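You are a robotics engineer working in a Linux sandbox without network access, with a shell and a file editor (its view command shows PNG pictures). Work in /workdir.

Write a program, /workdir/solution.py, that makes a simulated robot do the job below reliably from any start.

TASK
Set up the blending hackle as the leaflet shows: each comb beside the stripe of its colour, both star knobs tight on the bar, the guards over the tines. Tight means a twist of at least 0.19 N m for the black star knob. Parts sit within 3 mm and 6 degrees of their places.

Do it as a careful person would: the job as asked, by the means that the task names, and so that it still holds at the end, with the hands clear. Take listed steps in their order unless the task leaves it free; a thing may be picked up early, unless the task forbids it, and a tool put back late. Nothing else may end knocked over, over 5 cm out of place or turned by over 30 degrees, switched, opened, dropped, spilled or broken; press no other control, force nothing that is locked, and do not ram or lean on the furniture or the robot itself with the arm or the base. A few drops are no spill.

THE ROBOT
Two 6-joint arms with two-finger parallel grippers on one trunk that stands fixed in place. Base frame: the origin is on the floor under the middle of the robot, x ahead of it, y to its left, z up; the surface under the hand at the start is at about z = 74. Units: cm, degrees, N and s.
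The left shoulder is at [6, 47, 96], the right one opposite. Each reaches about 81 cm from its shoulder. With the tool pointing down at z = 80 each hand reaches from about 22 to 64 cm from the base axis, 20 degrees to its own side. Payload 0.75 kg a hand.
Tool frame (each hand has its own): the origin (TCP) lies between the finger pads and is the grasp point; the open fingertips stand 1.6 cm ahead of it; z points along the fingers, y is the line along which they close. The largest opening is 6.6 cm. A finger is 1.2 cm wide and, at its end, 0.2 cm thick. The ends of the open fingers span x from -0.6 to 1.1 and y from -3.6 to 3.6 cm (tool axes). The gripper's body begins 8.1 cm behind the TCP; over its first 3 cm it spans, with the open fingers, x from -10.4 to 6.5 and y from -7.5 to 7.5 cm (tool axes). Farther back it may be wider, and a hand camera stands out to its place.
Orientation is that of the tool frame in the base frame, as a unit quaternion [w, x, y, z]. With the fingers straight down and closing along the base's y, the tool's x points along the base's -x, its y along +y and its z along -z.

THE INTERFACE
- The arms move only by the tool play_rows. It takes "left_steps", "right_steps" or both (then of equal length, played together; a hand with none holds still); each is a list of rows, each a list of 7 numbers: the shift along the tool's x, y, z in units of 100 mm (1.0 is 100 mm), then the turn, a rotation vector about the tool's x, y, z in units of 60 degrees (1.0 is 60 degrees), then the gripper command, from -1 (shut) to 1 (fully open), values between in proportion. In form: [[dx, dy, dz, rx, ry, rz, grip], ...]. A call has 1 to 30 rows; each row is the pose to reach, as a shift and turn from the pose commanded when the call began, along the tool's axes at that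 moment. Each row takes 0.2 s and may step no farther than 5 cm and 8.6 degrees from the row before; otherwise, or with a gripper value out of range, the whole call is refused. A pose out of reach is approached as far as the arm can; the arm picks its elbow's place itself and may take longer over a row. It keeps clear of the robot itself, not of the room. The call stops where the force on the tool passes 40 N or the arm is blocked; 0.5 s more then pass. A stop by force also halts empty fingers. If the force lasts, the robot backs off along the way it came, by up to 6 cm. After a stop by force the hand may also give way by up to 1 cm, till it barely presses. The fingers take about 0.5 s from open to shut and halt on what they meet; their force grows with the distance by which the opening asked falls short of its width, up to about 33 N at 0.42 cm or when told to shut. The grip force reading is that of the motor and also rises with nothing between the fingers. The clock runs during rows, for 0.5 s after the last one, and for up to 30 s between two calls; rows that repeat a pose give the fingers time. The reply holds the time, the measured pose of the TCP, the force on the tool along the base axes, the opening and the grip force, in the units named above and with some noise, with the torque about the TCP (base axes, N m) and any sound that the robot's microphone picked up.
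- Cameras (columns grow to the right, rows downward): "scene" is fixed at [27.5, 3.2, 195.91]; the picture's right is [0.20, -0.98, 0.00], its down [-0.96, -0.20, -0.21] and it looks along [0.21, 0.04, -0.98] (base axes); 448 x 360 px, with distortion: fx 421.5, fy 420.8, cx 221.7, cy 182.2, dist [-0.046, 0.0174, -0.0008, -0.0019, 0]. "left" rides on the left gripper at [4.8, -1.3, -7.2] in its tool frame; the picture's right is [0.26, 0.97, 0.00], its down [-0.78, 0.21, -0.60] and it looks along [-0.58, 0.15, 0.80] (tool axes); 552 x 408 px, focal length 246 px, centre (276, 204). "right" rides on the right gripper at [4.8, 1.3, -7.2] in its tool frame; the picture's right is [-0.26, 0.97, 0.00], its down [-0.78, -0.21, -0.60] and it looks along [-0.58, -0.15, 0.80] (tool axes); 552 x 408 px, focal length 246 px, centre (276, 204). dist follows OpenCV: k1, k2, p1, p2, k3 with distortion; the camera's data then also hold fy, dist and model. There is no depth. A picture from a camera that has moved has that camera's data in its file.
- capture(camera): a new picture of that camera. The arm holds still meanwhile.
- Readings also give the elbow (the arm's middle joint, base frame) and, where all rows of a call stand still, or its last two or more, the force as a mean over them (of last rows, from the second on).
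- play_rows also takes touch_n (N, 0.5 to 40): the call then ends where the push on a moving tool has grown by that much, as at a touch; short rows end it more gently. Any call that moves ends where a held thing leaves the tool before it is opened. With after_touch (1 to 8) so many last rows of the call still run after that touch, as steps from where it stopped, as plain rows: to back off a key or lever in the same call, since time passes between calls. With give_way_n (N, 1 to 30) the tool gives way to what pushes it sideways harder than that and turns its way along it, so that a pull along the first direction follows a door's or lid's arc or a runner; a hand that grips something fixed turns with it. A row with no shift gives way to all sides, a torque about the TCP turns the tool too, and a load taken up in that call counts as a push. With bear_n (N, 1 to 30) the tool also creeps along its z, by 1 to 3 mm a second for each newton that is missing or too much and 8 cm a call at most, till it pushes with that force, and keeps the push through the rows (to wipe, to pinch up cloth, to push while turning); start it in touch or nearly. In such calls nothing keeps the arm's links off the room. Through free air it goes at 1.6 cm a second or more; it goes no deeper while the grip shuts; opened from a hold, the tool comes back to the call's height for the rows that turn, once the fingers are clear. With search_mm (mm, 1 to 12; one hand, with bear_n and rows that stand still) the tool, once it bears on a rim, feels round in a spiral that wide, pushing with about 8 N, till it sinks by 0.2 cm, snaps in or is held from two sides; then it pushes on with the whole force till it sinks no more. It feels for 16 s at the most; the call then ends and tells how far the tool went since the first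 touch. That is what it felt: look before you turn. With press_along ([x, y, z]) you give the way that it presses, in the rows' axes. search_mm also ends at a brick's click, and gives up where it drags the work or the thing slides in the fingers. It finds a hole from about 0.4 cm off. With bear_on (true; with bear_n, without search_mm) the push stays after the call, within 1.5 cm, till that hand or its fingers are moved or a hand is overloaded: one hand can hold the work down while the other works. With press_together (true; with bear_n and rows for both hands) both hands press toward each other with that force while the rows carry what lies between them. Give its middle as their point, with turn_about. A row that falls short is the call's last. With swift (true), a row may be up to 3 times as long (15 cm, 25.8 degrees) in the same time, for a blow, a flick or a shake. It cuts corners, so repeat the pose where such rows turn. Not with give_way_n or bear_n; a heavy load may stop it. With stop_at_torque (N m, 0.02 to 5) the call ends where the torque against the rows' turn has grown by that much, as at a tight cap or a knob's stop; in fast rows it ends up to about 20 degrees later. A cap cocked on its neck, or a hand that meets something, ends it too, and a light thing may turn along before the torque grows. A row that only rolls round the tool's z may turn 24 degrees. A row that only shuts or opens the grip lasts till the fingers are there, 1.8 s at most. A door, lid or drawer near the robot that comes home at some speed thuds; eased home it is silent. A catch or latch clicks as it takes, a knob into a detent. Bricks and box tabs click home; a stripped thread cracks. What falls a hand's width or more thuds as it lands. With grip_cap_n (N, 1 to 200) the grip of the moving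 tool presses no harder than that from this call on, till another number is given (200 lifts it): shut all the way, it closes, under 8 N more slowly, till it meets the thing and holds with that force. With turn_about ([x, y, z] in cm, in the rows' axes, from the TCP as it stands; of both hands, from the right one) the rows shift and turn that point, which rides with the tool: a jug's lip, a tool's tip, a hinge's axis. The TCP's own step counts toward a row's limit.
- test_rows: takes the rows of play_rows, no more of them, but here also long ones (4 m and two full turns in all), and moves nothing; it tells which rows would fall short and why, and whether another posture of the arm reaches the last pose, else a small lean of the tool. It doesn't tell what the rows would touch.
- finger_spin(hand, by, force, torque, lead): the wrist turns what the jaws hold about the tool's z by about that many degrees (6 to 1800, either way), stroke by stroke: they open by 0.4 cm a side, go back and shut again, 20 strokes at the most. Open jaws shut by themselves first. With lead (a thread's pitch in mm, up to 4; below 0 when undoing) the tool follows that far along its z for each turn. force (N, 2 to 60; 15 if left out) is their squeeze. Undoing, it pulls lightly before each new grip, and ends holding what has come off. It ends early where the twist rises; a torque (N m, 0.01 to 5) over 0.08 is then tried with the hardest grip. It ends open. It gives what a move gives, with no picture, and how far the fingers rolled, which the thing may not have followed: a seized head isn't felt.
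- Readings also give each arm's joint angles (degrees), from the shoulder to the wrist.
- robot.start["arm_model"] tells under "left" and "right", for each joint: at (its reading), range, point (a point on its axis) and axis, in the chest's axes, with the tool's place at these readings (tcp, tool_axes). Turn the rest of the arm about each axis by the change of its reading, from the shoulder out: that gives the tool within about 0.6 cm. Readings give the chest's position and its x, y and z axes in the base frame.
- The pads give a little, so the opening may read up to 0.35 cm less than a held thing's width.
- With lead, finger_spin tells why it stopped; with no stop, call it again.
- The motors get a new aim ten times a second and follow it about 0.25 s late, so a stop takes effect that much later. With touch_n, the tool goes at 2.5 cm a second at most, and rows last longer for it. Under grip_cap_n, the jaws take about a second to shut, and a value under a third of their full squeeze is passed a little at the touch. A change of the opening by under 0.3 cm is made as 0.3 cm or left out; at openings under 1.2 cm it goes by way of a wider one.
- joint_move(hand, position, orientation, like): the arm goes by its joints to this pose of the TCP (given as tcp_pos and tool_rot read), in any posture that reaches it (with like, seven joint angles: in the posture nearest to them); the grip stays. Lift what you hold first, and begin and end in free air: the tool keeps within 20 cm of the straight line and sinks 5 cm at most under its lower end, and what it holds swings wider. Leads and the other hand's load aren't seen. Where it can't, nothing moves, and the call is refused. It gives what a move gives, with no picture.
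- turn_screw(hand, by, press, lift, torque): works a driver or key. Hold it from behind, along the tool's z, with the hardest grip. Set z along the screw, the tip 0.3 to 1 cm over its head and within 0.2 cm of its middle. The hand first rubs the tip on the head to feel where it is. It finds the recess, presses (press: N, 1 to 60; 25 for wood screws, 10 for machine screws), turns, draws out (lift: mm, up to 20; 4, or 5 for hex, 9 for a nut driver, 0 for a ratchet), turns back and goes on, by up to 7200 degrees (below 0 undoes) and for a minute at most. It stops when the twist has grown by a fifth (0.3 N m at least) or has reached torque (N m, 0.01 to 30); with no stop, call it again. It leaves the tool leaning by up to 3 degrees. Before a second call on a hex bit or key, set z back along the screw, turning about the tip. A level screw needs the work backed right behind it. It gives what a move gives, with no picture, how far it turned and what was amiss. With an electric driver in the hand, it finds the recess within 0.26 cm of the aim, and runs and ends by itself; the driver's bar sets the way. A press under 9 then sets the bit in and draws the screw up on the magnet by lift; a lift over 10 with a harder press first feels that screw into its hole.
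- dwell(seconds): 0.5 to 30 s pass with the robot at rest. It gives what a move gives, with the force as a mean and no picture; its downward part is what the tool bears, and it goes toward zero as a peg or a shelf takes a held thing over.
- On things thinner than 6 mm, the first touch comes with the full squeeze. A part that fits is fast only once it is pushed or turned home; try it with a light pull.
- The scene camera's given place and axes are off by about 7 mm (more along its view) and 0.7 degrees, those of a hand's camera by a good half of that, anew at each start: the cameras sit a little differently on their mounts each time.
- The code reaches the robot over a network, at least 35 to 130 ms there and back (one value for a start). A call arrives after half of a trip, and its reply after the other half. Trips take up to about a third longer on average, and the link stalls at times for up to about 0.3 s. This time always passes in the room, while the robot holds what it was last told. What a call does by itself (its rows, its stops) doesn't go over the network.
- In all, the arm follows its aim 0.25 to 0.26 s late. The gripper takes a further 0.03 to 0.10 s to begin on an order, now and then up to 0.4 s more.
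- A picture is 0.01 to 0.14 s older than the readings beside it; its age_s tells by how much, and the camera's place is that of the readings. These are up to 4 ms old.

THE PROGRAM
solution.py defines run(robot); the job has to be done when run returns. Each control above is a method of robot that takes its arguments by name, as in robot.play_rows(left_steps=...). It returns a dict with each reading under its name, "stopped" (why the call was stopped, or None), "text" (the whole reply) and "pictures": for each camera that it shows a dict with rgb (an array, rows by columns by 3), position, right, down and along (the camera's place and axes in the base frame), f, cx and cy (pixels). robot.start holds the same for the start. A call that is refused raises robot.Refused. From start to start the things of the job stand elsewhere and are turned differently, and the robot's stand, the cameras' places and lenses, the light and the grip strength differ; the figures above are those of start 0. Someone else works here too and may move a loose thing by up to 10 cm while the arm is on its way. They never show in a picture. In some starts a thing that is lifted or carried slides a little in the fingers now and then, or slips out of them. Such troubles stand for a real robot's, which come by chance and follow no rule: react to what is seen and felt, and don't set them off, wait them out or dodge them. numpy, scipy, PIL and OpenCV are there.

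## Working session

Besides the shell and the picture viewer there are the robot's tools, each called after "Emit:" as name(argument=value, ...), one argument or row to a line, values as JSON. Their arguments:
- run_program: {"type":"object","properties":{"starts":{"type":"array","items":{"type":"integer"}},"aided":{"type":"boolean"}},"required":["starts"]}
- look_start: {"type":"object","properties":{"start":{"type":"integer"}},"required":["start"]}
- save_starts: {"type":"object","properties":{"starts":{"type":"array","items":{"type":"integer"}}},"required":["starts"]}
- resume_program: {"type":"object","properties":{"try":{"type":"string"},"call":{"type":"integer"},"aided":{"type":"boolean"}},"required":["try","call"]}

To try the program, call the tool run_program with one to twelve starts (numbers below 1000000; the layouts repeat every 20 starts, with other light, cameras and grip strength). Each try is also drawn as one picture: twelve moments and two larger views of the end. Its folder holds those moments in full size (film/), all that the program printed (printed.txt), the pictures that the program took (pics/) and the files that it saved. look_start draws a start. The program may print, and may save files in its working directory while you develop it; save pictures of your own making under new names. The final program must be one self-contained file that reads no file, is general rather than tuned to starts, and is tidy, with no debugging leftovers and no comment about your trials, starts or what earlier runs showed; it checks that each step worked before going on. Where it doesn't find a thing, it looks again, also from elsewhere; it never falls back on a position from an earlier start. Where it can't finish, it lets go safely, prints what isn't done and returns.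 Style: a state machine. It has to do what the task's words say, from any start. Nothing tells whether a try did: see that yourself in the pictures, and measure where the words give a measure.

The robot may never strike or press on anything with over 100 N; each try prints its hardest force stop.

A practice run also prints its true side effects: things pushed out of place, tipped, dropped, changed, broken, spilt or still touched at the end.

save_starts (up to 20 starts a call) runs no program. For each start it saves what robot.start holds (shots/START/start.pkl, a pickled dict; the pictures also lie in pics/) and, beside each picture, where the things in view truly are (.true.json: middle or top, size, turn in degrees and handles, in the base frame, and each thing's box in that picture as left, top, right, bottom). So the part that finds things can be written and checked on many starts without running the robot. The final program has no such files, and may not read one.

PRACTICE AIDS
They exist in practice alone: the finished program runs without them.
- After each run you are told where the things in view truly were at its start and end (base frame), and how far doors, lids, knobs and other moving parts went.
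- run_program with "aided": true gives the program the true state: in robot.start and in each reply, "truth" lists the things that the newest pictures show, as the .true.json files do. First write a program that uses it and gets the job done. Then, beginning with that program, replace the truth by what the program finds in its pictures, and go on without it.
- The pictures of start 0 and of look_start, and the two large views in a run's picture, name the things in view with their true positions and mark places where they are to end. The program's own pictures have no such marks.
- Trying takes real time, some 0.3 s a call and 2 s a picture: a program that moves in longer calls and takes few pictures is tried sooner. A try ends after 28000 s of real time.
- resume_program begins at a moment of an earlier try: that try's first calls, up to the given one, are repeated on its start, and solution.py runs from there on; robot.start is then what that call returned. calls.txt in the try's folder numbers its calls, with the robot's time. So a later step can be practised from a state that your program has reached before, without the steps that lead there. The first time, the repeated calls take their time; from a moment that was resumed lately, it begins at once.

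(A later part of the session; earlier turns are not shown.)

```bash
cd /workdir && cat src/10_geometry.py src/20_vision.py
```

```text
import enum
import itertools

import cv2
import numpy as np
from scipy import ndimage
from scipy.spatial import ConvexHull
from scipy.spatial.transform import Rotation

# ------------------------------------------------------------------ geometry (cm, degrees)


def shift(x=0.0, y=0.0, z=0.0):
    pose = np.eye(4)
    pose[:3, 3] = x, y, z
    return pose


def turn(x=0.0, y=0.0, z=0.0):
    pose = np.eye(4)
    pose[:3, :3] = cv2.Rodrigues(np.radians([x, y, z]))[0]
    return pose


def frame(axes, origin):
    pose = np.eye(4)
    left, _, right = np.linalg.svd(axes)
    pose[:3, :3], pose[:3, 3] = left @ right, origin
    return pose


def inverse(pose):
    result = np.eye(4)
    result[:3, :3] = pose[:3, :3].T
    result[:3, 3] = -pose[:3, :3].T @ pose[:3, 3]
    return result


def apply(pose, points):
    return np.asarray(points, float) @ pose[:3, :3].T + pose[:3, 3]


def moved(pose, step):
    """The pose after a shift and a turn (six numbers) in its own axes."""
    return pose @ shift(*step[:3]) @ turn(*step[3:])


def difference(start, end):
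    """The step that moves start to end."""
    between = inverse(start) @ end
    return np.r_[between[:3, 3], Rotation.from_matrix(between[:3, :3]).as_rotvec(degrees=True)]


def flat(x, y, z, yaw):
    return shift(x, y, z) @ turn(z=yaw)


def yaw_of(pose):
    return np.degrees(np.arctan2(pose[1, 0], pose[0, 0]))


def tilt_of(pose):
    return np.degrees(np.arccos(np.clip(pose[2, 2], -1, 1)))


def wrap(angle, period=360.0):
    return (angle + period / 2) % period - period / 2


def unit(vectors):
    return vectors / np.maximum(np.linalg.norm(vectors, axis=-1, keepdims=True), 1e-9)


def apart(a, b):
    """The level distance between two poses."""
    return np.linalg.norm(a[:2, 3] - b[:2, 3])


def within(a, b, cm, degrees):
    step = difference(a, b)
    return np.linalg.norm(step[:3]) < cm and np.linalg.norm(step[3:]) < degrees


class Convex:
    """A convex body: its corners, its planes and its edges with their two faces."""

    def __init__(self, corners):
        self.corners = np.array(corners, float)
        hull = ConvexHull(self.corners)
        self.planes = np.unique(hull.equations.round(6), axis=0)
        edges = []
        for i, neighbours in enumerate(hull.neighbors):
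            for j in neighbours:
                a, b = hull.equations[i, :3], hull.equations[j, :3]
                if j > i and a @ b < 0.9999:
                    ends = np.intersect1d(hull.simplices[i], hull.simplices[j])
                    edges.append([*self.corners[ends], a, b])
        self.edges = np.array(edges)

    def pierce(self, eye, points):
        """Where the rays from the eye (0) through the points (1) enter and leave."""
        rate = (points - eye) @ self.planes[:, :3].T
        rate[np.abs(rate) < 1e-9] = 1e-9
        at = -(self.planes[:, :3] @ eye + self.planes[:, 3]) / rate
        return np.where(rate < 0, at, -np.inf).max(1), np.where(rate > 0, at, np.inf).min(1)

    def distance(self, points):
        """About how far the points lie outside (below zero: inside)."""
        return (points @ self.planes[:, :3].T + self.planes[:, 3]).max(1)


def box(length, width, bottom, top, x=0.0, y=0.0):
    return Convex(list(itertools.product((x - length / 2, x + length / 2),
                                         (y - width / 2, y + width / 2), (bottom, top))))


def ring(radius, z, count, phase=0.0, x=0.0, y=0.0):
    angle = np.radians(phase + np.arange(count) * 360 / count)
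    return np.c_[x + radius * np.cos(angle), y + radius * np.sin(angle), np.full(count, z)]


def prism(radius, bottom, top, count, x=0.0, y=0.0):
    return Convex(np.r_[ring(radius, bottom, count, 0, x, y), ring(radius, top, count, 0, x, y)])


# ------------------------------------------------------------------ pictures and edge fitting

GREY = np.array([0.3, 0.5, 0.2])


class View:
    """A picture without distortion, its camera's pose and the bodies that may hide things in it."""

    def __init__(self, picture, pose, gains=1.0):
        self.f, self.centre = picture["f"], np.array([picture["cx"], picture["cy"]])
        rgb = np.ascontiguousarray(picture["rgb"])
        if picture.get("dist") is not None:
            lens, ideal = (np.array([[self.f, 0, self.centre[0]], [0, fy, self.centre[1]], [0, 0, 1]])
                           for fy in (picture.get("fy", self.f), self.f))
            rgb = cv2.undistort(rgb, lens, np.array(picture["dist"], float), None, ideal)
        self.rgb = np.minimum(rgb * gains, 255 * np.min(gains)).astype(np.float32)
        self.size = np.array(rgb.shape[1::-1])
        self.pose = pose
        self.screens = []
        self.shades = {}

    @property
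    def eye(self):
        return self.pose[:3, 3]

    def move_to(self, pose):
        change = pose @ inverse(self.pose)
        self.pose, self.screens = pose, [(change @ place, bodies) for place, bodies in self.screens]

    def hide(self, screens):
        self.screens, self.shades = self.screens + screens, {}

    def project(self, points):
        local = apply(inverse(self.pose), points)
        depth = local[..., 2:]
        return np.where(depth > 0.3, self.f * local[..., :2] / np.maximum(depth, 0.3) + self.centre, -1e4)

    def rays(self, pixels):
        pixels = (np.asarray(pixels, float) - self.centre) / self.f
        return np.concatenate([pixels, np.ones_like(pixels[..., :1])], -1) @ self.pose[:3, :3].T

    def on_level(self, pixels, z):
        rays = self.rays(pixels)
        return self.eye + rays * (z - self.eye[2]) / np.minimum(rays[..., 2:], -1e-3)

    def inside(self, pixels, border=3):
        return ((pixels >= border) & (pixels <= self.size - 1 - border)).all(-1)

    def sample(self, image, pixels):
        maps = pixels.astype(np.float32).reshape(len(pixels), -1, 2)
        values = cv2.remap(image, maps, None, cv2.INTER_LINEAR, borderMode=cv2.BORDER_REPLICATE)
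        return values.reshape(pixels.shape[:-1] + image.shape[2:])

    def shows(self, points, screens=()):
        """Which points lie in the picture with no known body before them."""
        shown = self.inside(self.project(points))
        for pose, bodies in [*self.screens, *screens]:
            back = inverse(pose)
            eye, local = apply(back, self.eye), apply(back, points)
            for body in bodies:
                enter, leave = body.pierce(eye, local)
                shown &= ~((enter < leave) & (enter < 0.995) & (leave > 0))
        return shown

    def cover(self, screens):
        """A mask of the pixels that these bodies cover."""
        mask = np.zeros(self.rgb.shape[:2], np.uint8)
        for pose, bodies in screens:
            for body in bodies:
                pixels = self.project(apply(pose, body.corners))
                pixels = pixels[pixels[:, 0] > -1e4]
                if len(pixels) > 2:
                    hull = cv2.convexHull((pixels * 4).round().astype(np.int32))
                    cv2.fillConvexPoly(mask, hull, 1, shift=2)
        return mask > 0

    def shade(self, name):
        """A map from -1 to 1 of how well each pixel has the named colour."""
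        if not self.shades:
            logs = np.log(cv2.GaussianBlur(self.rgb, (0, 0), 0.7) + 8)
            warm, green = logs[..., 0] - logs[..., 2], logs[..., 1] - (logs[..., 0] + logs[..., 2]) / 2
            light = np.exp(logs @ GREY.astype(np.float32))
            red = ramp(green, -0.13, -0.27) * ramp(warm, 0.25, 0.45)
            plain = ramp(np.abs(warm), 0.26, 0.14)
            table = plain * ramp(green, 0.035, 0.065)
            self.shades = {"red": red, "blue": ramp(warm, -0.15, -0.4), "wood": ramp(warm, 0.2, 0.38) * (1 - red),
                           "table": table, "grey": plain - table, "black": ramp(light, 105, 75) * plain,
                           "light": ramp(light, 40, 280), "free": ~self.cover(self.screens)}
        return 2 * self.shades[name].astype(np.float32) - 1


def ramp(values, none, full):
    return np.clip((values - none) / (full - none), 0, 1)


class Plan:
    """A level grid over the table on which pictures are laid out and shapes are looked for."""

    def __init__(self, low, high, cell):
        self.cell = cell
        self.grid = np.stack(np.meshgrid(*(np.arange(a, b, cell) for a, b in zip(low, high)), indexing="ij"), -1)

    def cells(self, x, y):
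        return tuple(np.clip((values - low) / self.cell + 0.5, 0, count - 1).astype(int)
                     for values, low, count in zip((x, y), self.grid[0, 0], self.grid.shape))

    def paint(self, layer, points, value):
        """Fills the points' hull, as seen from above."""
        rows, columns = self.cells(points[:, 0], points[:, 1])
        cv2.fillConvexPoly(layer, cv2.convexHull(np.c_[columns, rows].astype(np.int32)), value)

    def layer(self, views, shade, *levels, unseen=0.0):
        """How well the upright column over each cell has the shade, mainly by the nearest views that show it."""
        total, weights = 1e-9 * unseen, 1e-9
        for view in views:
            values = []
            for z in levels:
                points = np.dstack([self.grid, np.full(self.grid.shape[:2], z)])
                pixels = view.project(points)
                known = view.inside(pixels, 1) & (view.sample(view.shade("free"), pixels) > 0)
                values.append(np.where(known, view.sample(view.shade(shade), pixels), np.nan))
            weight = np.isfinite(values).mean(0) ** 2 * (30 / np.linalg.norm(points - view.eye, axis=2)) ** 5
            total, weights = total + weight * np.nan_to_num(np.fmin.reduce(values)), weights + weight
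        return (total / weights).astype(np.float32)

    def search(self, layers, yaws, count=1, gaps=(2.5, 2.5)):
        """The best places (score, x, y, yaw) of a shape: for each layer, rectangles (x, y, length, width, weight).

        They lie at least the gaps apart, along the shape or across it."""
        reach = max(np.hypot(abs(x) + length / 2, abs(y) + width / 2)
                    for _, shape in layers for x, y, length, width, _ in shape)
        steps = np.arange(-int(reach / self.cell) - 1, int(reach / self.cell) + 2) * self.cell
        spots = np.stack(np.meshgrid(steps, steps, indexing="ij"), -1)
        scores = []
        for yaw in yaws:
            u, v = np.moveaxis(spots @ turn(z=yaw)[:2, :2], -1, 0)
            kernels = [sum(weight * ramp(length / 2 - np.abs(u - x), -self.cell / 2, self.cell / 2)
                           * ramp(width / 2 - np.abs(v - y), -self.cell / 2, self.cell / 2)
                           for x, y, length, width, weight in shape) for _, shape in layers]
            scores.append(sum(cv2.filter2D(layer, -1, kernel, borderType=cv2.BORDER_CONSTANT)
                              for (layer, _), kernel in zip(layers, kernels)) / np.abs(kernels).sum())
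        best, which, found = np.max(scores, 0), np.argmax(scores, 0), []
        for _ in range(count):
            cell = np.unravel_index(best.argmax(), best.shape)
            found.append((best[cell], *self.grid[cell], yaws[which[cell]]))
            best[(np.abs((self.grid - self.grid[cell]) @ turn(z=found[-1][3])[:2, :2]) < gaps).all(2)] = -9
        return found


def edge_rows(a, b, outward, colour, eye, signed=True, spacing=0.016):
    """Samples along an edge: point, tangent, outward way, colour weights, sign flag.

    The weighted colour falls in the outward way, or, without a sign, just changes."""
    a, b = np.asarray(a, float), np.asarray(b, float)
    length = np.linalg.norm(b - a)
    count = int(np.clip(length / (spacing * np.linalg.norm((a + b) / 2 - eye)), 1, 60) + 0.5)
    margin = min(0.12 / length, 0.25)
    along = margin + (1 - 2 * margin) * (np.arange(count) + 0.5) / count
    rest = np.r_[(b - a) / length, outward, colour, signed]
    return np.c_[a + along[:, None] * (b - a), np.tile(rest, (count, 1))]


def rectangle_rows(x, y, z, length, width, colour, eye, sign=1.0):
    corners = np.array([[1, 1, 0], [-1, 1, 0], [-1, -1, 0], [1, -1, 0]]) * [length / 2, width / 2, 0]
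    return np.vstack([edge_rows(a + [x, y, z], b + [x, y, z], sign * unit(a + b), colour, eye)
                      for a, b in zip(corners, np.roll(corners, -1, 0))])


def circle_rows(x, y, z, radius, colour, count=16, sign=1.0):
    outward = ring(1.0, 0.0, count)
    return np.c_[outward * radius + [x, y, z], np.cross([0, 0, 1], outward), sign * outward,
                 np.tile(colour, (count, 1)), np.ones(count)]


def outline_rows(bodies, eye, colour, signed=True, rounding=0.0, spacing=0.016):
    """Samples along the silhouette of a union of convex bodies with rounded edges."""
    found = [np.zeros((0, 13))]
    for body in bodies:
        for a, b, first, second in body.edges:
            if (first @ (eye - a) > 0) == (second @ (eye - a) > 0):
                continue
            outward = unit(np.cross(b - a, a - eye))
            outward *= np.sign(outward @ (first + second))
            rows = edge_rows(a, b, outward, colour, eye, signed, spacing)
            for other in bodies:
                if other is not body:
                    enter, leave = other.pierce(eye, rows[:, :3] + 0.03 * outward)
                    rows = rows[enter > leave]
            rows[:, :3] += rounding * outward
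            found.append(rows)
    return np.vstack(found)


def crease_rows(bodies, eye, colour, signed=False):
    """Samples along the visible edges between two visible faces; the upper face is the inner side."""
    found = [np.zeros((0, 13))]
    for body in bodies:
        for a, b, first, second in body.edges:
            if min(first @ unit(eye - a), second @ unit(eye - a)) < 0.12:
                continue
            outward = (second - first) * (1 if first[2] > second[2] else -1)
            rows = edge_rows(a, b, unit(outward), colour, eye, signed)
            for other in bodies:
                if other is not body:
                    enter, leave = other.pierce(eye, rows[:, :3] + 0.02 * (first + second))
                    rows = rows[(enter > leave) | (enter > 1)]
            found.append(rows)
    return np.vstack(found)


def match_edges(view, pose, rows, reach, contrast):
    """For each sample: its pixel, its normal in the picture, how far along that the edge lies, and if one does."""
    points = apply(pose, rows[:, :3])
    pixels = view.project(points)
    tangent = unit(view.project(points + 0.01 * rows[:, 3:6] @ pose[:3, :3].T) - pixels)
    normal = tangent[:, ::-1] * [-1, 1]
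    outward = view.project(points + 0.01 * rows[:, 6:9] @ pose[:3, :3].T) - pixels
    normal *= np.where((outward * normal).sum(1) < 0, -1, 1)[:, None]
    steps = np.arange(-reach - 1.0, reach + 1.01, 0.5)
    line = pixels[:, None] + steps[:, None] * normal[:, None]
    colours = sum(view.sample(view.rgb, line + side * tangent[:, None]) for side in (-1, 0, 1)) / 3
    fall = colours[:, :-2] - colours[:, 2:]
    slope = np.where(rows[:, 12:] > 0, (fall * rows[:, None, 9:12]).sum(2), 0.6 * np.linalg.norm(fall, axis=2))
    middle, steps = slope[:, 1:-1], steps[2:-2]
    peaks = (middle >= slope[:, :-2]) & (middle > slope[:, 2:]) & (middle > contrast)
    score = peaks * np.sqrt(np.abs(middle)) * np.exp(-0.5 * (steps / (0.7 * reach + 0.5)) ** 2)
    best, each = score.argmax(1), np.arange(len(rows))
    before, peak, after = (slope[each, best + k] for k in range(3))
    offset = steps[best] + 0.25 * (before - after) / np.minimum(before - 2 * peak + after, -1e-6)
    return pixels, normal, offset, peaks[each, best]


class Fit:
    """A fitted pose, the share and number of the expected edge samples that agree with it, and its covariance."""

    def __init__(self, pose, share, count, covariance):
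        self.pose, self.share, self.count, self.covariance = pose, share, count, covariance

    def worth(self):
        return self.count * self.share ** 2


def fit_pose(views, model, pose, sigma, reaches=(6, 4, 3, 2, 1.5), screens=(), prior=None, contrast=5.0):
    """Moves the pose till the model's edges lie on those of the views.

    model(eye) gives the edge samples; sigma tells how far the pose may stray from the prior, in its own axes."""
    prior = pose if prior is None else prior
    stiffness = 1 / np.asarray(sigma, float) ** 2
    for reach in reaches:
        slopes, offsets, expected = [np.zeros((0, 6))], [np.zeros(0)], 0
        for view in views:
            rows = model(apply(inverse(pose), view.eye))
            rows = rows[view.shows(apply(pose, rows[:, :3]), screens)]
            if len(rows) == 0:
                continue
            pixels, normal, offset, found = match_edges(view, pose, rows, reach, contrast)
            change = [view.project(apply(moved(pose, 1e-3 * step), rows[:, :3])) - pixels for step in np.eye(6)]
            slopes.append(np.einsum("knd,nd->nk", 1e3 * np.array(change), normal)[found])
            offsets.append(offset[found])
            expected += len(rows)
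        slopes, offsets = np.vstack(slopes), np.concatenate(offsets)
        step, strayed = np.zeros(6), difference(prior, pose)
        for scale in np.geomspace(reach, max(reach / 5, 0.35), 5):
            weight = 2 / (1 + ((offsets - slopes @ step) / scale) ** 2) ** 2 / max(scale, 1.0) ** 2
            information = slopes.T @ (slopes * weight[:, None]) + np.diag(stiffness)
            step = np.linalg.solve(information, slopes.T @ (weight * offsets) - stiffness * strayed)
        pose = moved(pose, step)
    count = int((np.abs(offsets - slopes @ step) < 0.8).sum())
    return Fit(pose, count / max(expected, 1), count, np.linalg.inv(information))


def best_fit(views, model, guesses, sigma, reaches, screens=(), enough=0.85):
    """The best of the fits from several first guesses."""
    fits = []
    for guess in guesses:
        fits.append(fit_pose(views, model, guess, sigma, reaches, screens))
        if fits[-1].share > enough and fits[-1].count > 15:
            break
    return max(fits, key=Fit.worth)
```

```bash
cd /workdir && cat src/30_arm.py
```

```text
# ------------------------------------------------------------------ the arms

SHOULDER = np.array([6.0, 47.0, 96.0])
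UPPER_ARM, ELBOW_SET, FOREARM, HAND = 30.0, 5.955, 30.0, 19.97
JOINT_LOW = np.array([-170, -45, 27, -115, 14, -168])
JOINT_HIGH = np.array([170, 66, 150, 115, 122, 168])
STIFFNESS = np.array([1.2, 4.0, 5.0, 0.8, 2.5, 0.15])  # N m a degree
OPEN = 6.6
TABLE = 74.0
DOWN = np.diag([-1.0, 1.0, -1.0, 1.0])
TIPS = shift(0.47, 0.0, 1.6)
CAMERAS = {
    "left": frame([[0.2563, -0.7758, -0.5765], [0.9666, 0.2055, 0.1531], [0, -0.5965, 0.8026]], [4.858, -1.2, -7.138]),
    "right": frame([[-0.2562, -0.7756, -0.5769], [0.9666, -0.2054, -0.1531], [0, -0.5969, 0.8024]],
                   [4.865, 1.263, -7.223]),
}
# How far the terms of an arm's error model may stray: base, flange, joint zeros, waves of the big joints, links.
ERROR_SIGMA = np.r_[[0.3] * 6, [0.15] * 3, [0.3] * 3, 1, 1, 1, 2.5, 1.5, 2.5, [0.45] * 6, 0.3, 0.3]


def hand_pose(point, heading, lean=0.0, towards=None):
    """The tool with its fingertips at the point, its camera facing the heading and its fingers leaning.

    They point away from the wrist towards the heading, unless another bearing is given."""
    towards = heading if towards is None else towards
    return shift(*point) @ turn(z=towards) @ turn(y=-lean) @ turn(z=heading - towards) @ DOWN @ inverse(TIPS)


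def forward(shoulder, angles, stretch=(0.0, 0.0)):
    waist, lift, elbow, roll, pitch, spin = angles
    return (shift(*shoulder) @ turn(z=waist) @ turn(y=lift) @ shift(ELBOW_SET, 0, UPPER_ARM + stretch[0])
            @ turn(y=elbow) @ shift(z=FOREARM + stretch[1]) @ turn(z=roll) @ turn(y=pitch) @ turn(z=spin)
            @ shift(z=HAND))


def backward(shoulder, pose):
    """The joint angles for a tool pose; for one out of reach, those of the straight arm."""
    wrist = pose[:3, 3] - HAND * pose[:3, 2] - shoulder
    upper, span = np.hypot(UPPER_ARM, ELBOW_SET), np.linalg.norm(wrist)
    bend = np.arctan2(ELBOW_SET, UPPER_ARM)
    cosines = (upper ** 2 + span ** 2 - FOREARM ** 2) / (2 * upper * span), \
        (span ** 2 - upper ** 2 - FOREARM ** 2) / (2 * upper * FOREARM)
    inner, outer = np.arccos(np.clip(cosines, -1, 1))
    waist, lift, elbow = np.degrees([np.arctan2(wrist[1], wrist[0]),
                                     np.arctan2(np.hypot(*wrist[:2]), wrist[2]) - inner - bend, outer + bend])
    rest = (turn(z=waist) @ turn(y=lift + elbow))[:3, :3].T @ pose[:3, :3]
    hand = np.arctan2(rest[1, 2], rest[0, 2]), np.arccos(np.clip(rest[2, 2], -1, 1)), np.arctan2(rest[2, 1], -rest[2, 0])
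    return np.r_[waist, lift, elbow, np.degrees(hand)]


def in_range(angles):
    return bool(((angles > JOINT_LOW) & (angles < JOINT_HIGH)).all())


def finger_rows(width):
    """Samples along the dark outline of the two open fingertips."""
    rows = []
    for side in (1, -1):
        front, rear = np.array([[0.964, side * (width / 2 + 0.031), 1.672], [-0.016, side * (width / 2 - 0.019), 1.555]])
        for a, b, outward in ((front, front + [0.609, side * 1.275, -3], [1, 0, 0.6]), (front, rear, [0, -side, 0.5]),
                              (rear, rear + [-1.053, side * 0.285, -3], [-0.3, -side, 0])):
            rows.append(edge_rows(a, b, outward, -GREY, CAMERAS["left"][:3, 3], spacing=0.013))
    return np.vstack(rows)


def finger_body(side, levels):
    return Convex([[x, side * y, z] for z, xs, ys in levels for x in xs for y in ys])


FINGERS = {side: [finger_body(side, [(1.72, (-0.08, 1.02), (-0.05, 0.1)), (-4.2, (-2.15, 2.25), (0.45, 2.6))]),
                  finger_body(side, [(-4.05, (-2.1, 2.35), (0.4, 2.5)), (-4.7, (-2.3, 3.0), (0.4, 2.65)),
                                     (-6.2, (-2.8, 2.95), (0.4, 2.75))])] for side in (1, -1)}


PALM = box(16.9, 15, -18, -8.1, x=-1.95)


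def finger_screens(pose, width):
    return [(pose @ shift(y=side * width / 2), bodies) for side, bodies in FINGERS.items()]


class Trouble(Exception):
    """A step did not work."""


class Arm:
    """One arm. Its poses are those of the real fingers: the motor readings corrected by an error model."""

    def __init__(self, robot, name):
        self.robot, self.name = robot, name
        self.side = 1 if name == "left" else -1
        self.shoulder = SHOULDER * [1, self.side, 1]
        self.errors = np.zeros(len(ERROR_SIGMA))
        self.mount = CAMERAS[name]
        self.gains = np.ones(3)
        self.opening = OPEN
        self.part = self.hold = self.taken = None  # what it holds; how that lies in it now, and did at first
        self.read(robot.start)
        self.resume()

    def read(self, reply):
        w, x, y, z = reply[self.name + "_tool_rot"]
        joints = np.delete(reply[self.name + "_joint angles"], 2) * [-self.side, 1, 1, -self.side, 1, -self.side]
        axes = Rotation.from_quat([x, y, z, w]).as_matrix() + forward(self.shoulder, joints)[:3, :3]
        self.angles = backward(self.shoulder, frame(axes, reply[self.name + "_tcp_pos"]))
        self.width = reply[self.name + "_grip_width"]
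        self.reply = reply

    def pose_at(self, angles, errors=None):
        errors = self.errors if errors is None else errors
        wave = np.radians(2 * (angles[:3] - [-35 * self.side, 35, 70]))
        angles = angles + errors[12:18] + np.r_[errors[18:21] * np.sin(wave) + errors[21:24] * (np.cos(wave) - 1), 0, 0, 0]
        base = moved(shift(*self.shoulder), errors[:6])
        return moved(base @ forward(np.zeros(3), angles, errors[24:26]), errors[6:12])

    @property
    def pose(self):
        return self.pose_at(self.angles)

    @property
    def tips(self):
        return (self.pose @ TIPS)[:3, 3]

    def solve(self, pose):
        """The joint angles that put the real fingers at this pose."""
        ideal = angles = backward(self.shoulder, pose)
        aim = pose
        for _ in range(3):
            aim = pose @ inverse(self.pose_at(angles)) @ forward(self.shoulder, angles)
            angles = backward(self.shoulder, aim)
        angles[5] = ideal[5] + wrap(angles[5] - ideal[5])
        return angles

    def reaches(self, pose):
        return in_range(self.solve(pose))

    def nearest(self, pose):
        """The pose, tipped about the fingertips towards the shoulder as far as the arm's length needs."""
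        tips = (pose @ TIPS)[:3, 3]
        radial = flat(*tips, self.bearing(tips))
        for lean in range(0, 40, 2):
            tipped = radial @ turn(y=-lean) @ inverse(radial) @ pose
            if self.solve(tipped)[2] > JOINT_LOW[2]:
                break
        return tipped

    def bearing(self, point):
        return np.degrees(np.arctan2(point[1] - self.shoulder[1], point[0] - self.shoulder[0]))

    def distance(self, point):
        return np.linalg.norm(point[:2] - self.shoulder[:2])

    def slack(self, angles):
        """How far each joint sags under its order, and how far friction lets it trail."""
        lift, fore = np.radians([angles[1], angles[1] + angles[2]])
        load = 5.4 * np.sin(lift + 0.17) + 2.9 * np.sin(fore)
        return (np.array([0, 0.2 + 0.14 * load, 0.35, 0, 0, 0]),
                np.array([0.06, 0.16 + 0.095 * abs(load), 0.2, 0.06, 0.06, 0.06]))

    def levers(self, angles):
        """For each joint, its torque for a unit force on the fingertips along each of the base axes."""
        tips = [(forward(self.shoulder, angles + step) @ TIPS)[:3, 3] for step in np.r_[np.zeros((1, 6)), 1e-3 * np.eye(6)]]
        return np.degrees(np.array(tips[1:]) - tips[0]) * 10

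    def order_for(self, angles, way, push=None):
        sag, trail = self.slack(angles)
        strain = 0 if push is None else self.levers(angles) @ push / STIFFNESS
        return forward(self.shoulder, angles - sag + way * trail + strain)

    def push(self):
        """The force of the fingertips, told by how far the joints stay from their orders."""
        sag, trail = self.slack(self.angles)
        strain = backward(self.shoulder, self.aim) + sag - self.way * trail - self.angles
        weight = 1 / (0.15 + 0.3 * trail[:5]) / STIFFNESS[:5]
        return np.linalg.lstsq(self.levers(self.angles)[:5] * weight[:, None],
                               (strain * STIFFNESS)[:5] * weight, rcond=None)[0]

    def twist(self):
        """The torque about the fingers' direction, in N m."""
        return abs(self.pose[:3, 2] @ self.reply[self.name + "_torque"])

    def resume(self):
        """Takes up from the readings after the robot has moved or stopped by itself."""
        self.way = np.zeros(6)
        self.aim = self.order_for(self.angles, self.way)

    def orders(self, path, push):
        """The orders that lead the joints along a path, each joint with the lead that its friction needs."""
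        orders, before = [], self.angles
        for angles in path:
            moving = np.abs(angles - before) > 0.04
            self.way = np.where(moving, np.sign(angles - before), self.way)
            before = np.where(moving, angles, before)
            orders.append(self.order_for(angles, self.way, push))
        return orders

    def route(self, stations, speed=3.5, straight=True):
        """Joint angles for rows through the stations, at a speed in cm a row, slowing down at the end."""
        dense, last = [self.angles], self.pose
        for station in stations:
            step = difference(last, station)
            count = int(max(np.linalg.norm(step[:3]) / 2, np.linalg.norm(step[3:]) / 6)) + 1
            if straight:
                dense += [self.solve(moved(last, step * k / count)) for k in range(1, count + 1)]
            else:
                dense += list(np.linspace(dense[-1], self.solve(station), count + 1)[1:])
            last = station
        dense = np.array(dense)
        if not in_range(dense[-1]):
            raise Trouble(f"the {self.name} hand can't reach there")
        poses = [forward(self.shoulder, angles) for angles in dense]
        steps = np.array([difference(a, b) for a, b in zip(poses, poses[1:])])
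        lengths = np.maximum(np.linalg.norm(steps[:, :3], axis=1), np.linalg.norm(steps[:, 3:], axis=1) / 2.2)
        marks = np.r_[0, np.cumsum(np.maximum(lengths, 0.25 * np.abs(np.diff(dense, axis=0)).max(1)) + 1e-6)]
        stops, pace = [marks[-1]], min(speed, 0.12)
        while stops[-1] - pace > 0:
            stops.append(stops[-1] - pace)
            pace = min(speed, 2.5 * pace)
        return np.array([[np.interp(stop, marks, joint) for joint in dense.T] for stop in stops[::-1]])

    def go(self, *stations, speed=3.5, straight=True, **options):
        return drive({self: self.route(stations, speed, straight)}, **options)

    def view(self, picture=None):
        picture = picture or self.robot.capture(camera=self.name)["pictures"][self.name]
        view = View(picture, self.pose @ self.mount, self.gains)
        view.arm, view.angles = self, self.angles
        view.screens = finger_screens(self.pose, self.width)
        return view

    def balance(self, view):
        """Sets the camera's gains so that the table has its usual colour."""
        pixels = view.project(np.dstack([Plan((33, -45), (62, 45), 0.5).grid, np.full((58, 180), TABLE)]))
        colours = view.sample(cv2.blur(view.rgb, (5, 5)), pixels)[view.inside(pixels)] + 1
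        logs = np.log(colours)
        warm, green = logs[:, 0] - logs[:, 2], logs[:, 1] - (logs[:, 0] + logs[:, 2]) / 2
        table = (np.abs(warm - 0.08) < 0.2) & (green > 0.06) & (colours[:, 1] > 60)
        if table.sum() > 200:
            change = np.array([132, 142, 127]) / np.median(colours[table], 0)
            self.gains = self.gains * change
            view.rgb, view.shades = np.minimum(view.rgb * change, 255 * self.gains.min()).astype(np.float32), {}

    def find_fingers(self, picture):
        """Measures the camera's place on the gripper from the open fingers in its picture."""
        rows = finger_rows(self.width)
        fit = fit_pose([View(picture, CAMERAS[self.name])], lambda eye: rows, np.eye(4), [0.35] * 3 + [0.25] * 3,
                       (24, 24, 16, 10, 6, 4, 3, 2))
        self.mount = inverse(fit.pose) @ CAMERAS[self.name]
        return fit.share > 0.8


def drive(paths, free=True, push=None, pause=False, may_stop=False, **options):
    """Leads arms along paths of joint angles, all at once. Tells whether they got through.

    With pause the fingers first go to their ordered opening. A free move touches nothing, so the
    readings at its end show where the motors' aim really is."""
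    count = max(len(path) for path in paths.values())
    orders = {}
    for arm, path in paths.items():
        marks = np.linspace(len(path), 1, count)[::-1] - 1
        orders[arm] = [arm.aim] + arm.orders(np.transpose([np.interp(marks, range(len(path)), joint)
                                                           for joint in np.transpose(path)]), push)
    rows = [{arm: arm.aim for arm in paths}] * pause
    for index in range(count):
        steps = {arm: difference(*poses[index:index + 2]) for arm, poses in orders.items()}
        parts = int(max(max(np.linalg.norm(step[:3]) / 4.7, np.linalg.norm(step[3:]) / 8.4) for step in steps.values())) + 1
        rows += [{arm: moved(orders[arm][index], step * k / parts) for arm, step in steps.items()}
                 for k in range(1, parts + 1)]
    done = all(play(rows[first:first + 30], may_stop, **options) for first in range(0, len(rows), 30))
    if done and free:
        for arm in paths:
            drift = difference(arm.aim, arm.order_for(arm.angles, arm.way))
            arm.aim = moved(arm.aim, drift * (1.0 if np.linalg.norm(drift[:3]) > 0.5 else 0.6))
    return done


def grip(arms, opening):
    for arm in arms:
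        arm.opening = opening
    play([{arm: arm.aim for arm in arms}] * 2)


def play(rows, may_stop=False, **options):
    """Sends rows, each an order for the same arms, to the motors."""
    for arm in rows[0]:
        grip = float(np.clip(2 * arm.opening / OPEN - 1, -1, 1))
        options[arm.name + "_steps"] = [(difference(arm.aim, row[arm]) / [10, 10, 10, 60, 60, 60]).tolist() + [grip]
                                        for row in rows]
    reply = arm.robot.play_rows(**options)
    for arm, order in rows[-1].items():
        arm.read(reply)
        arm.aim = order
        if reply["stopped"]:
            arm.resume()
    if reply["stopped"] and not may_stop:
        raise Trouble(f"the {arm.name} arm was stopped: {reply['stopped']}")
    return not reply["stopped"]


class Calibration:
    """A Kalman filter over both arms' error models and the places of the things that lie flat on the table."""

    def __init__(self, arms):
        self.arms = arms
        self.values = np.zeros(2 * len(ERROR_SIGMA))
        self.covariance = np.diag(np.tile(ERROR_SIGMA, 2) ** 2)
        self.marks = {}

    def add(self, name, pose):
        """Starts a landmark anew near this pose."""
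        if name not in self.marks:
            self.marks[name] = len(self.values), pose[2, 3]
            self.values, self.covariance = np.pad(self.values, (0, 3)), np.pad(self.covariance, (0, 3))
        own = slice(self.marks[name][0], self.marks[name][0] + 3)
        self.values[own] = pose[0, 3], pose[1, 3], yaw_of(pose)
        self.covariance[own], self.covariance[:, own] = 0, 0
        self.covariance[own, own] = np.diag([10.0, 10.0, 20.0]) ** 2

    def loosen(self, name, cm, degrees):
        """Allows for a landmark having crept."""
        own = self.marks[name][0] + np.arange(3)
        self.covariance[own, own] += np.square([cm, cm, degrees])

    def place(self, name, values=None):
        first, height = self.marks[name]
        x, y, yaw = (self.values if values is None else values)[first:first + 3]
        return flat(x, y, height, yaw)

    def update(self, name, view, fit):
        """Takes in a sighting of a landmark, and puts the view's camera where the new model has it."""
        arm, size = view.arm, len(ERROR_SIGMA)
        seen = inverse(view.pose) @ fit.pose
        own = size * self.arms.index(arm) + np.arange(size)
        used = np.r_[own, self.marks[name][0] + np.arange(3)]
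        noise = 4 * fit.covariance + np.diag([0.1, 0.1, 0.15, 0.8, 0.8, 0.3]) ** 2

        def misfit(values):
            return difference(self.place(name, values), arm.pose_at(view.angles, values[own]) @ arm.mount @ seen)

        for fresh in (False, True):
            values = self.values
            for _ in range(2):
                slopes, now = np.zeros((6, len(values))), misfit(values)
                slopes[:, used] = np.array([misfit(values + 1e-3 * step) - now
                                            for step in np.eye(len(values))[used]]).T * 1e3
                surprise = now + slopes @ (self.values - values)
                weight = np.linalg.inv(slopes @ self.covariance @ slopes.T + noise)
                gain = self.covariance @ slopes.T @ weight
                values = self.values - gain @ surprise
            self.surprise = surprise @ weight @ surprise
            if self.surprise < 30:
                self.values, self.covariance = values, self.covariance - gain @ slopes @ self.covariance
                break
            if not fresh:
                self.add(name, flat(*fit.pose[:2, 3], self.marks[name][1], yaw_of(fit.pose)))
        for number, each in enumerate(self.arms):
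            each.errors = self.values[size * number:size * (number + 1)].copy()
        view.move_to(arm.pose_at(view.angles) @ arm.mount)
        return view.pose @ seen
```

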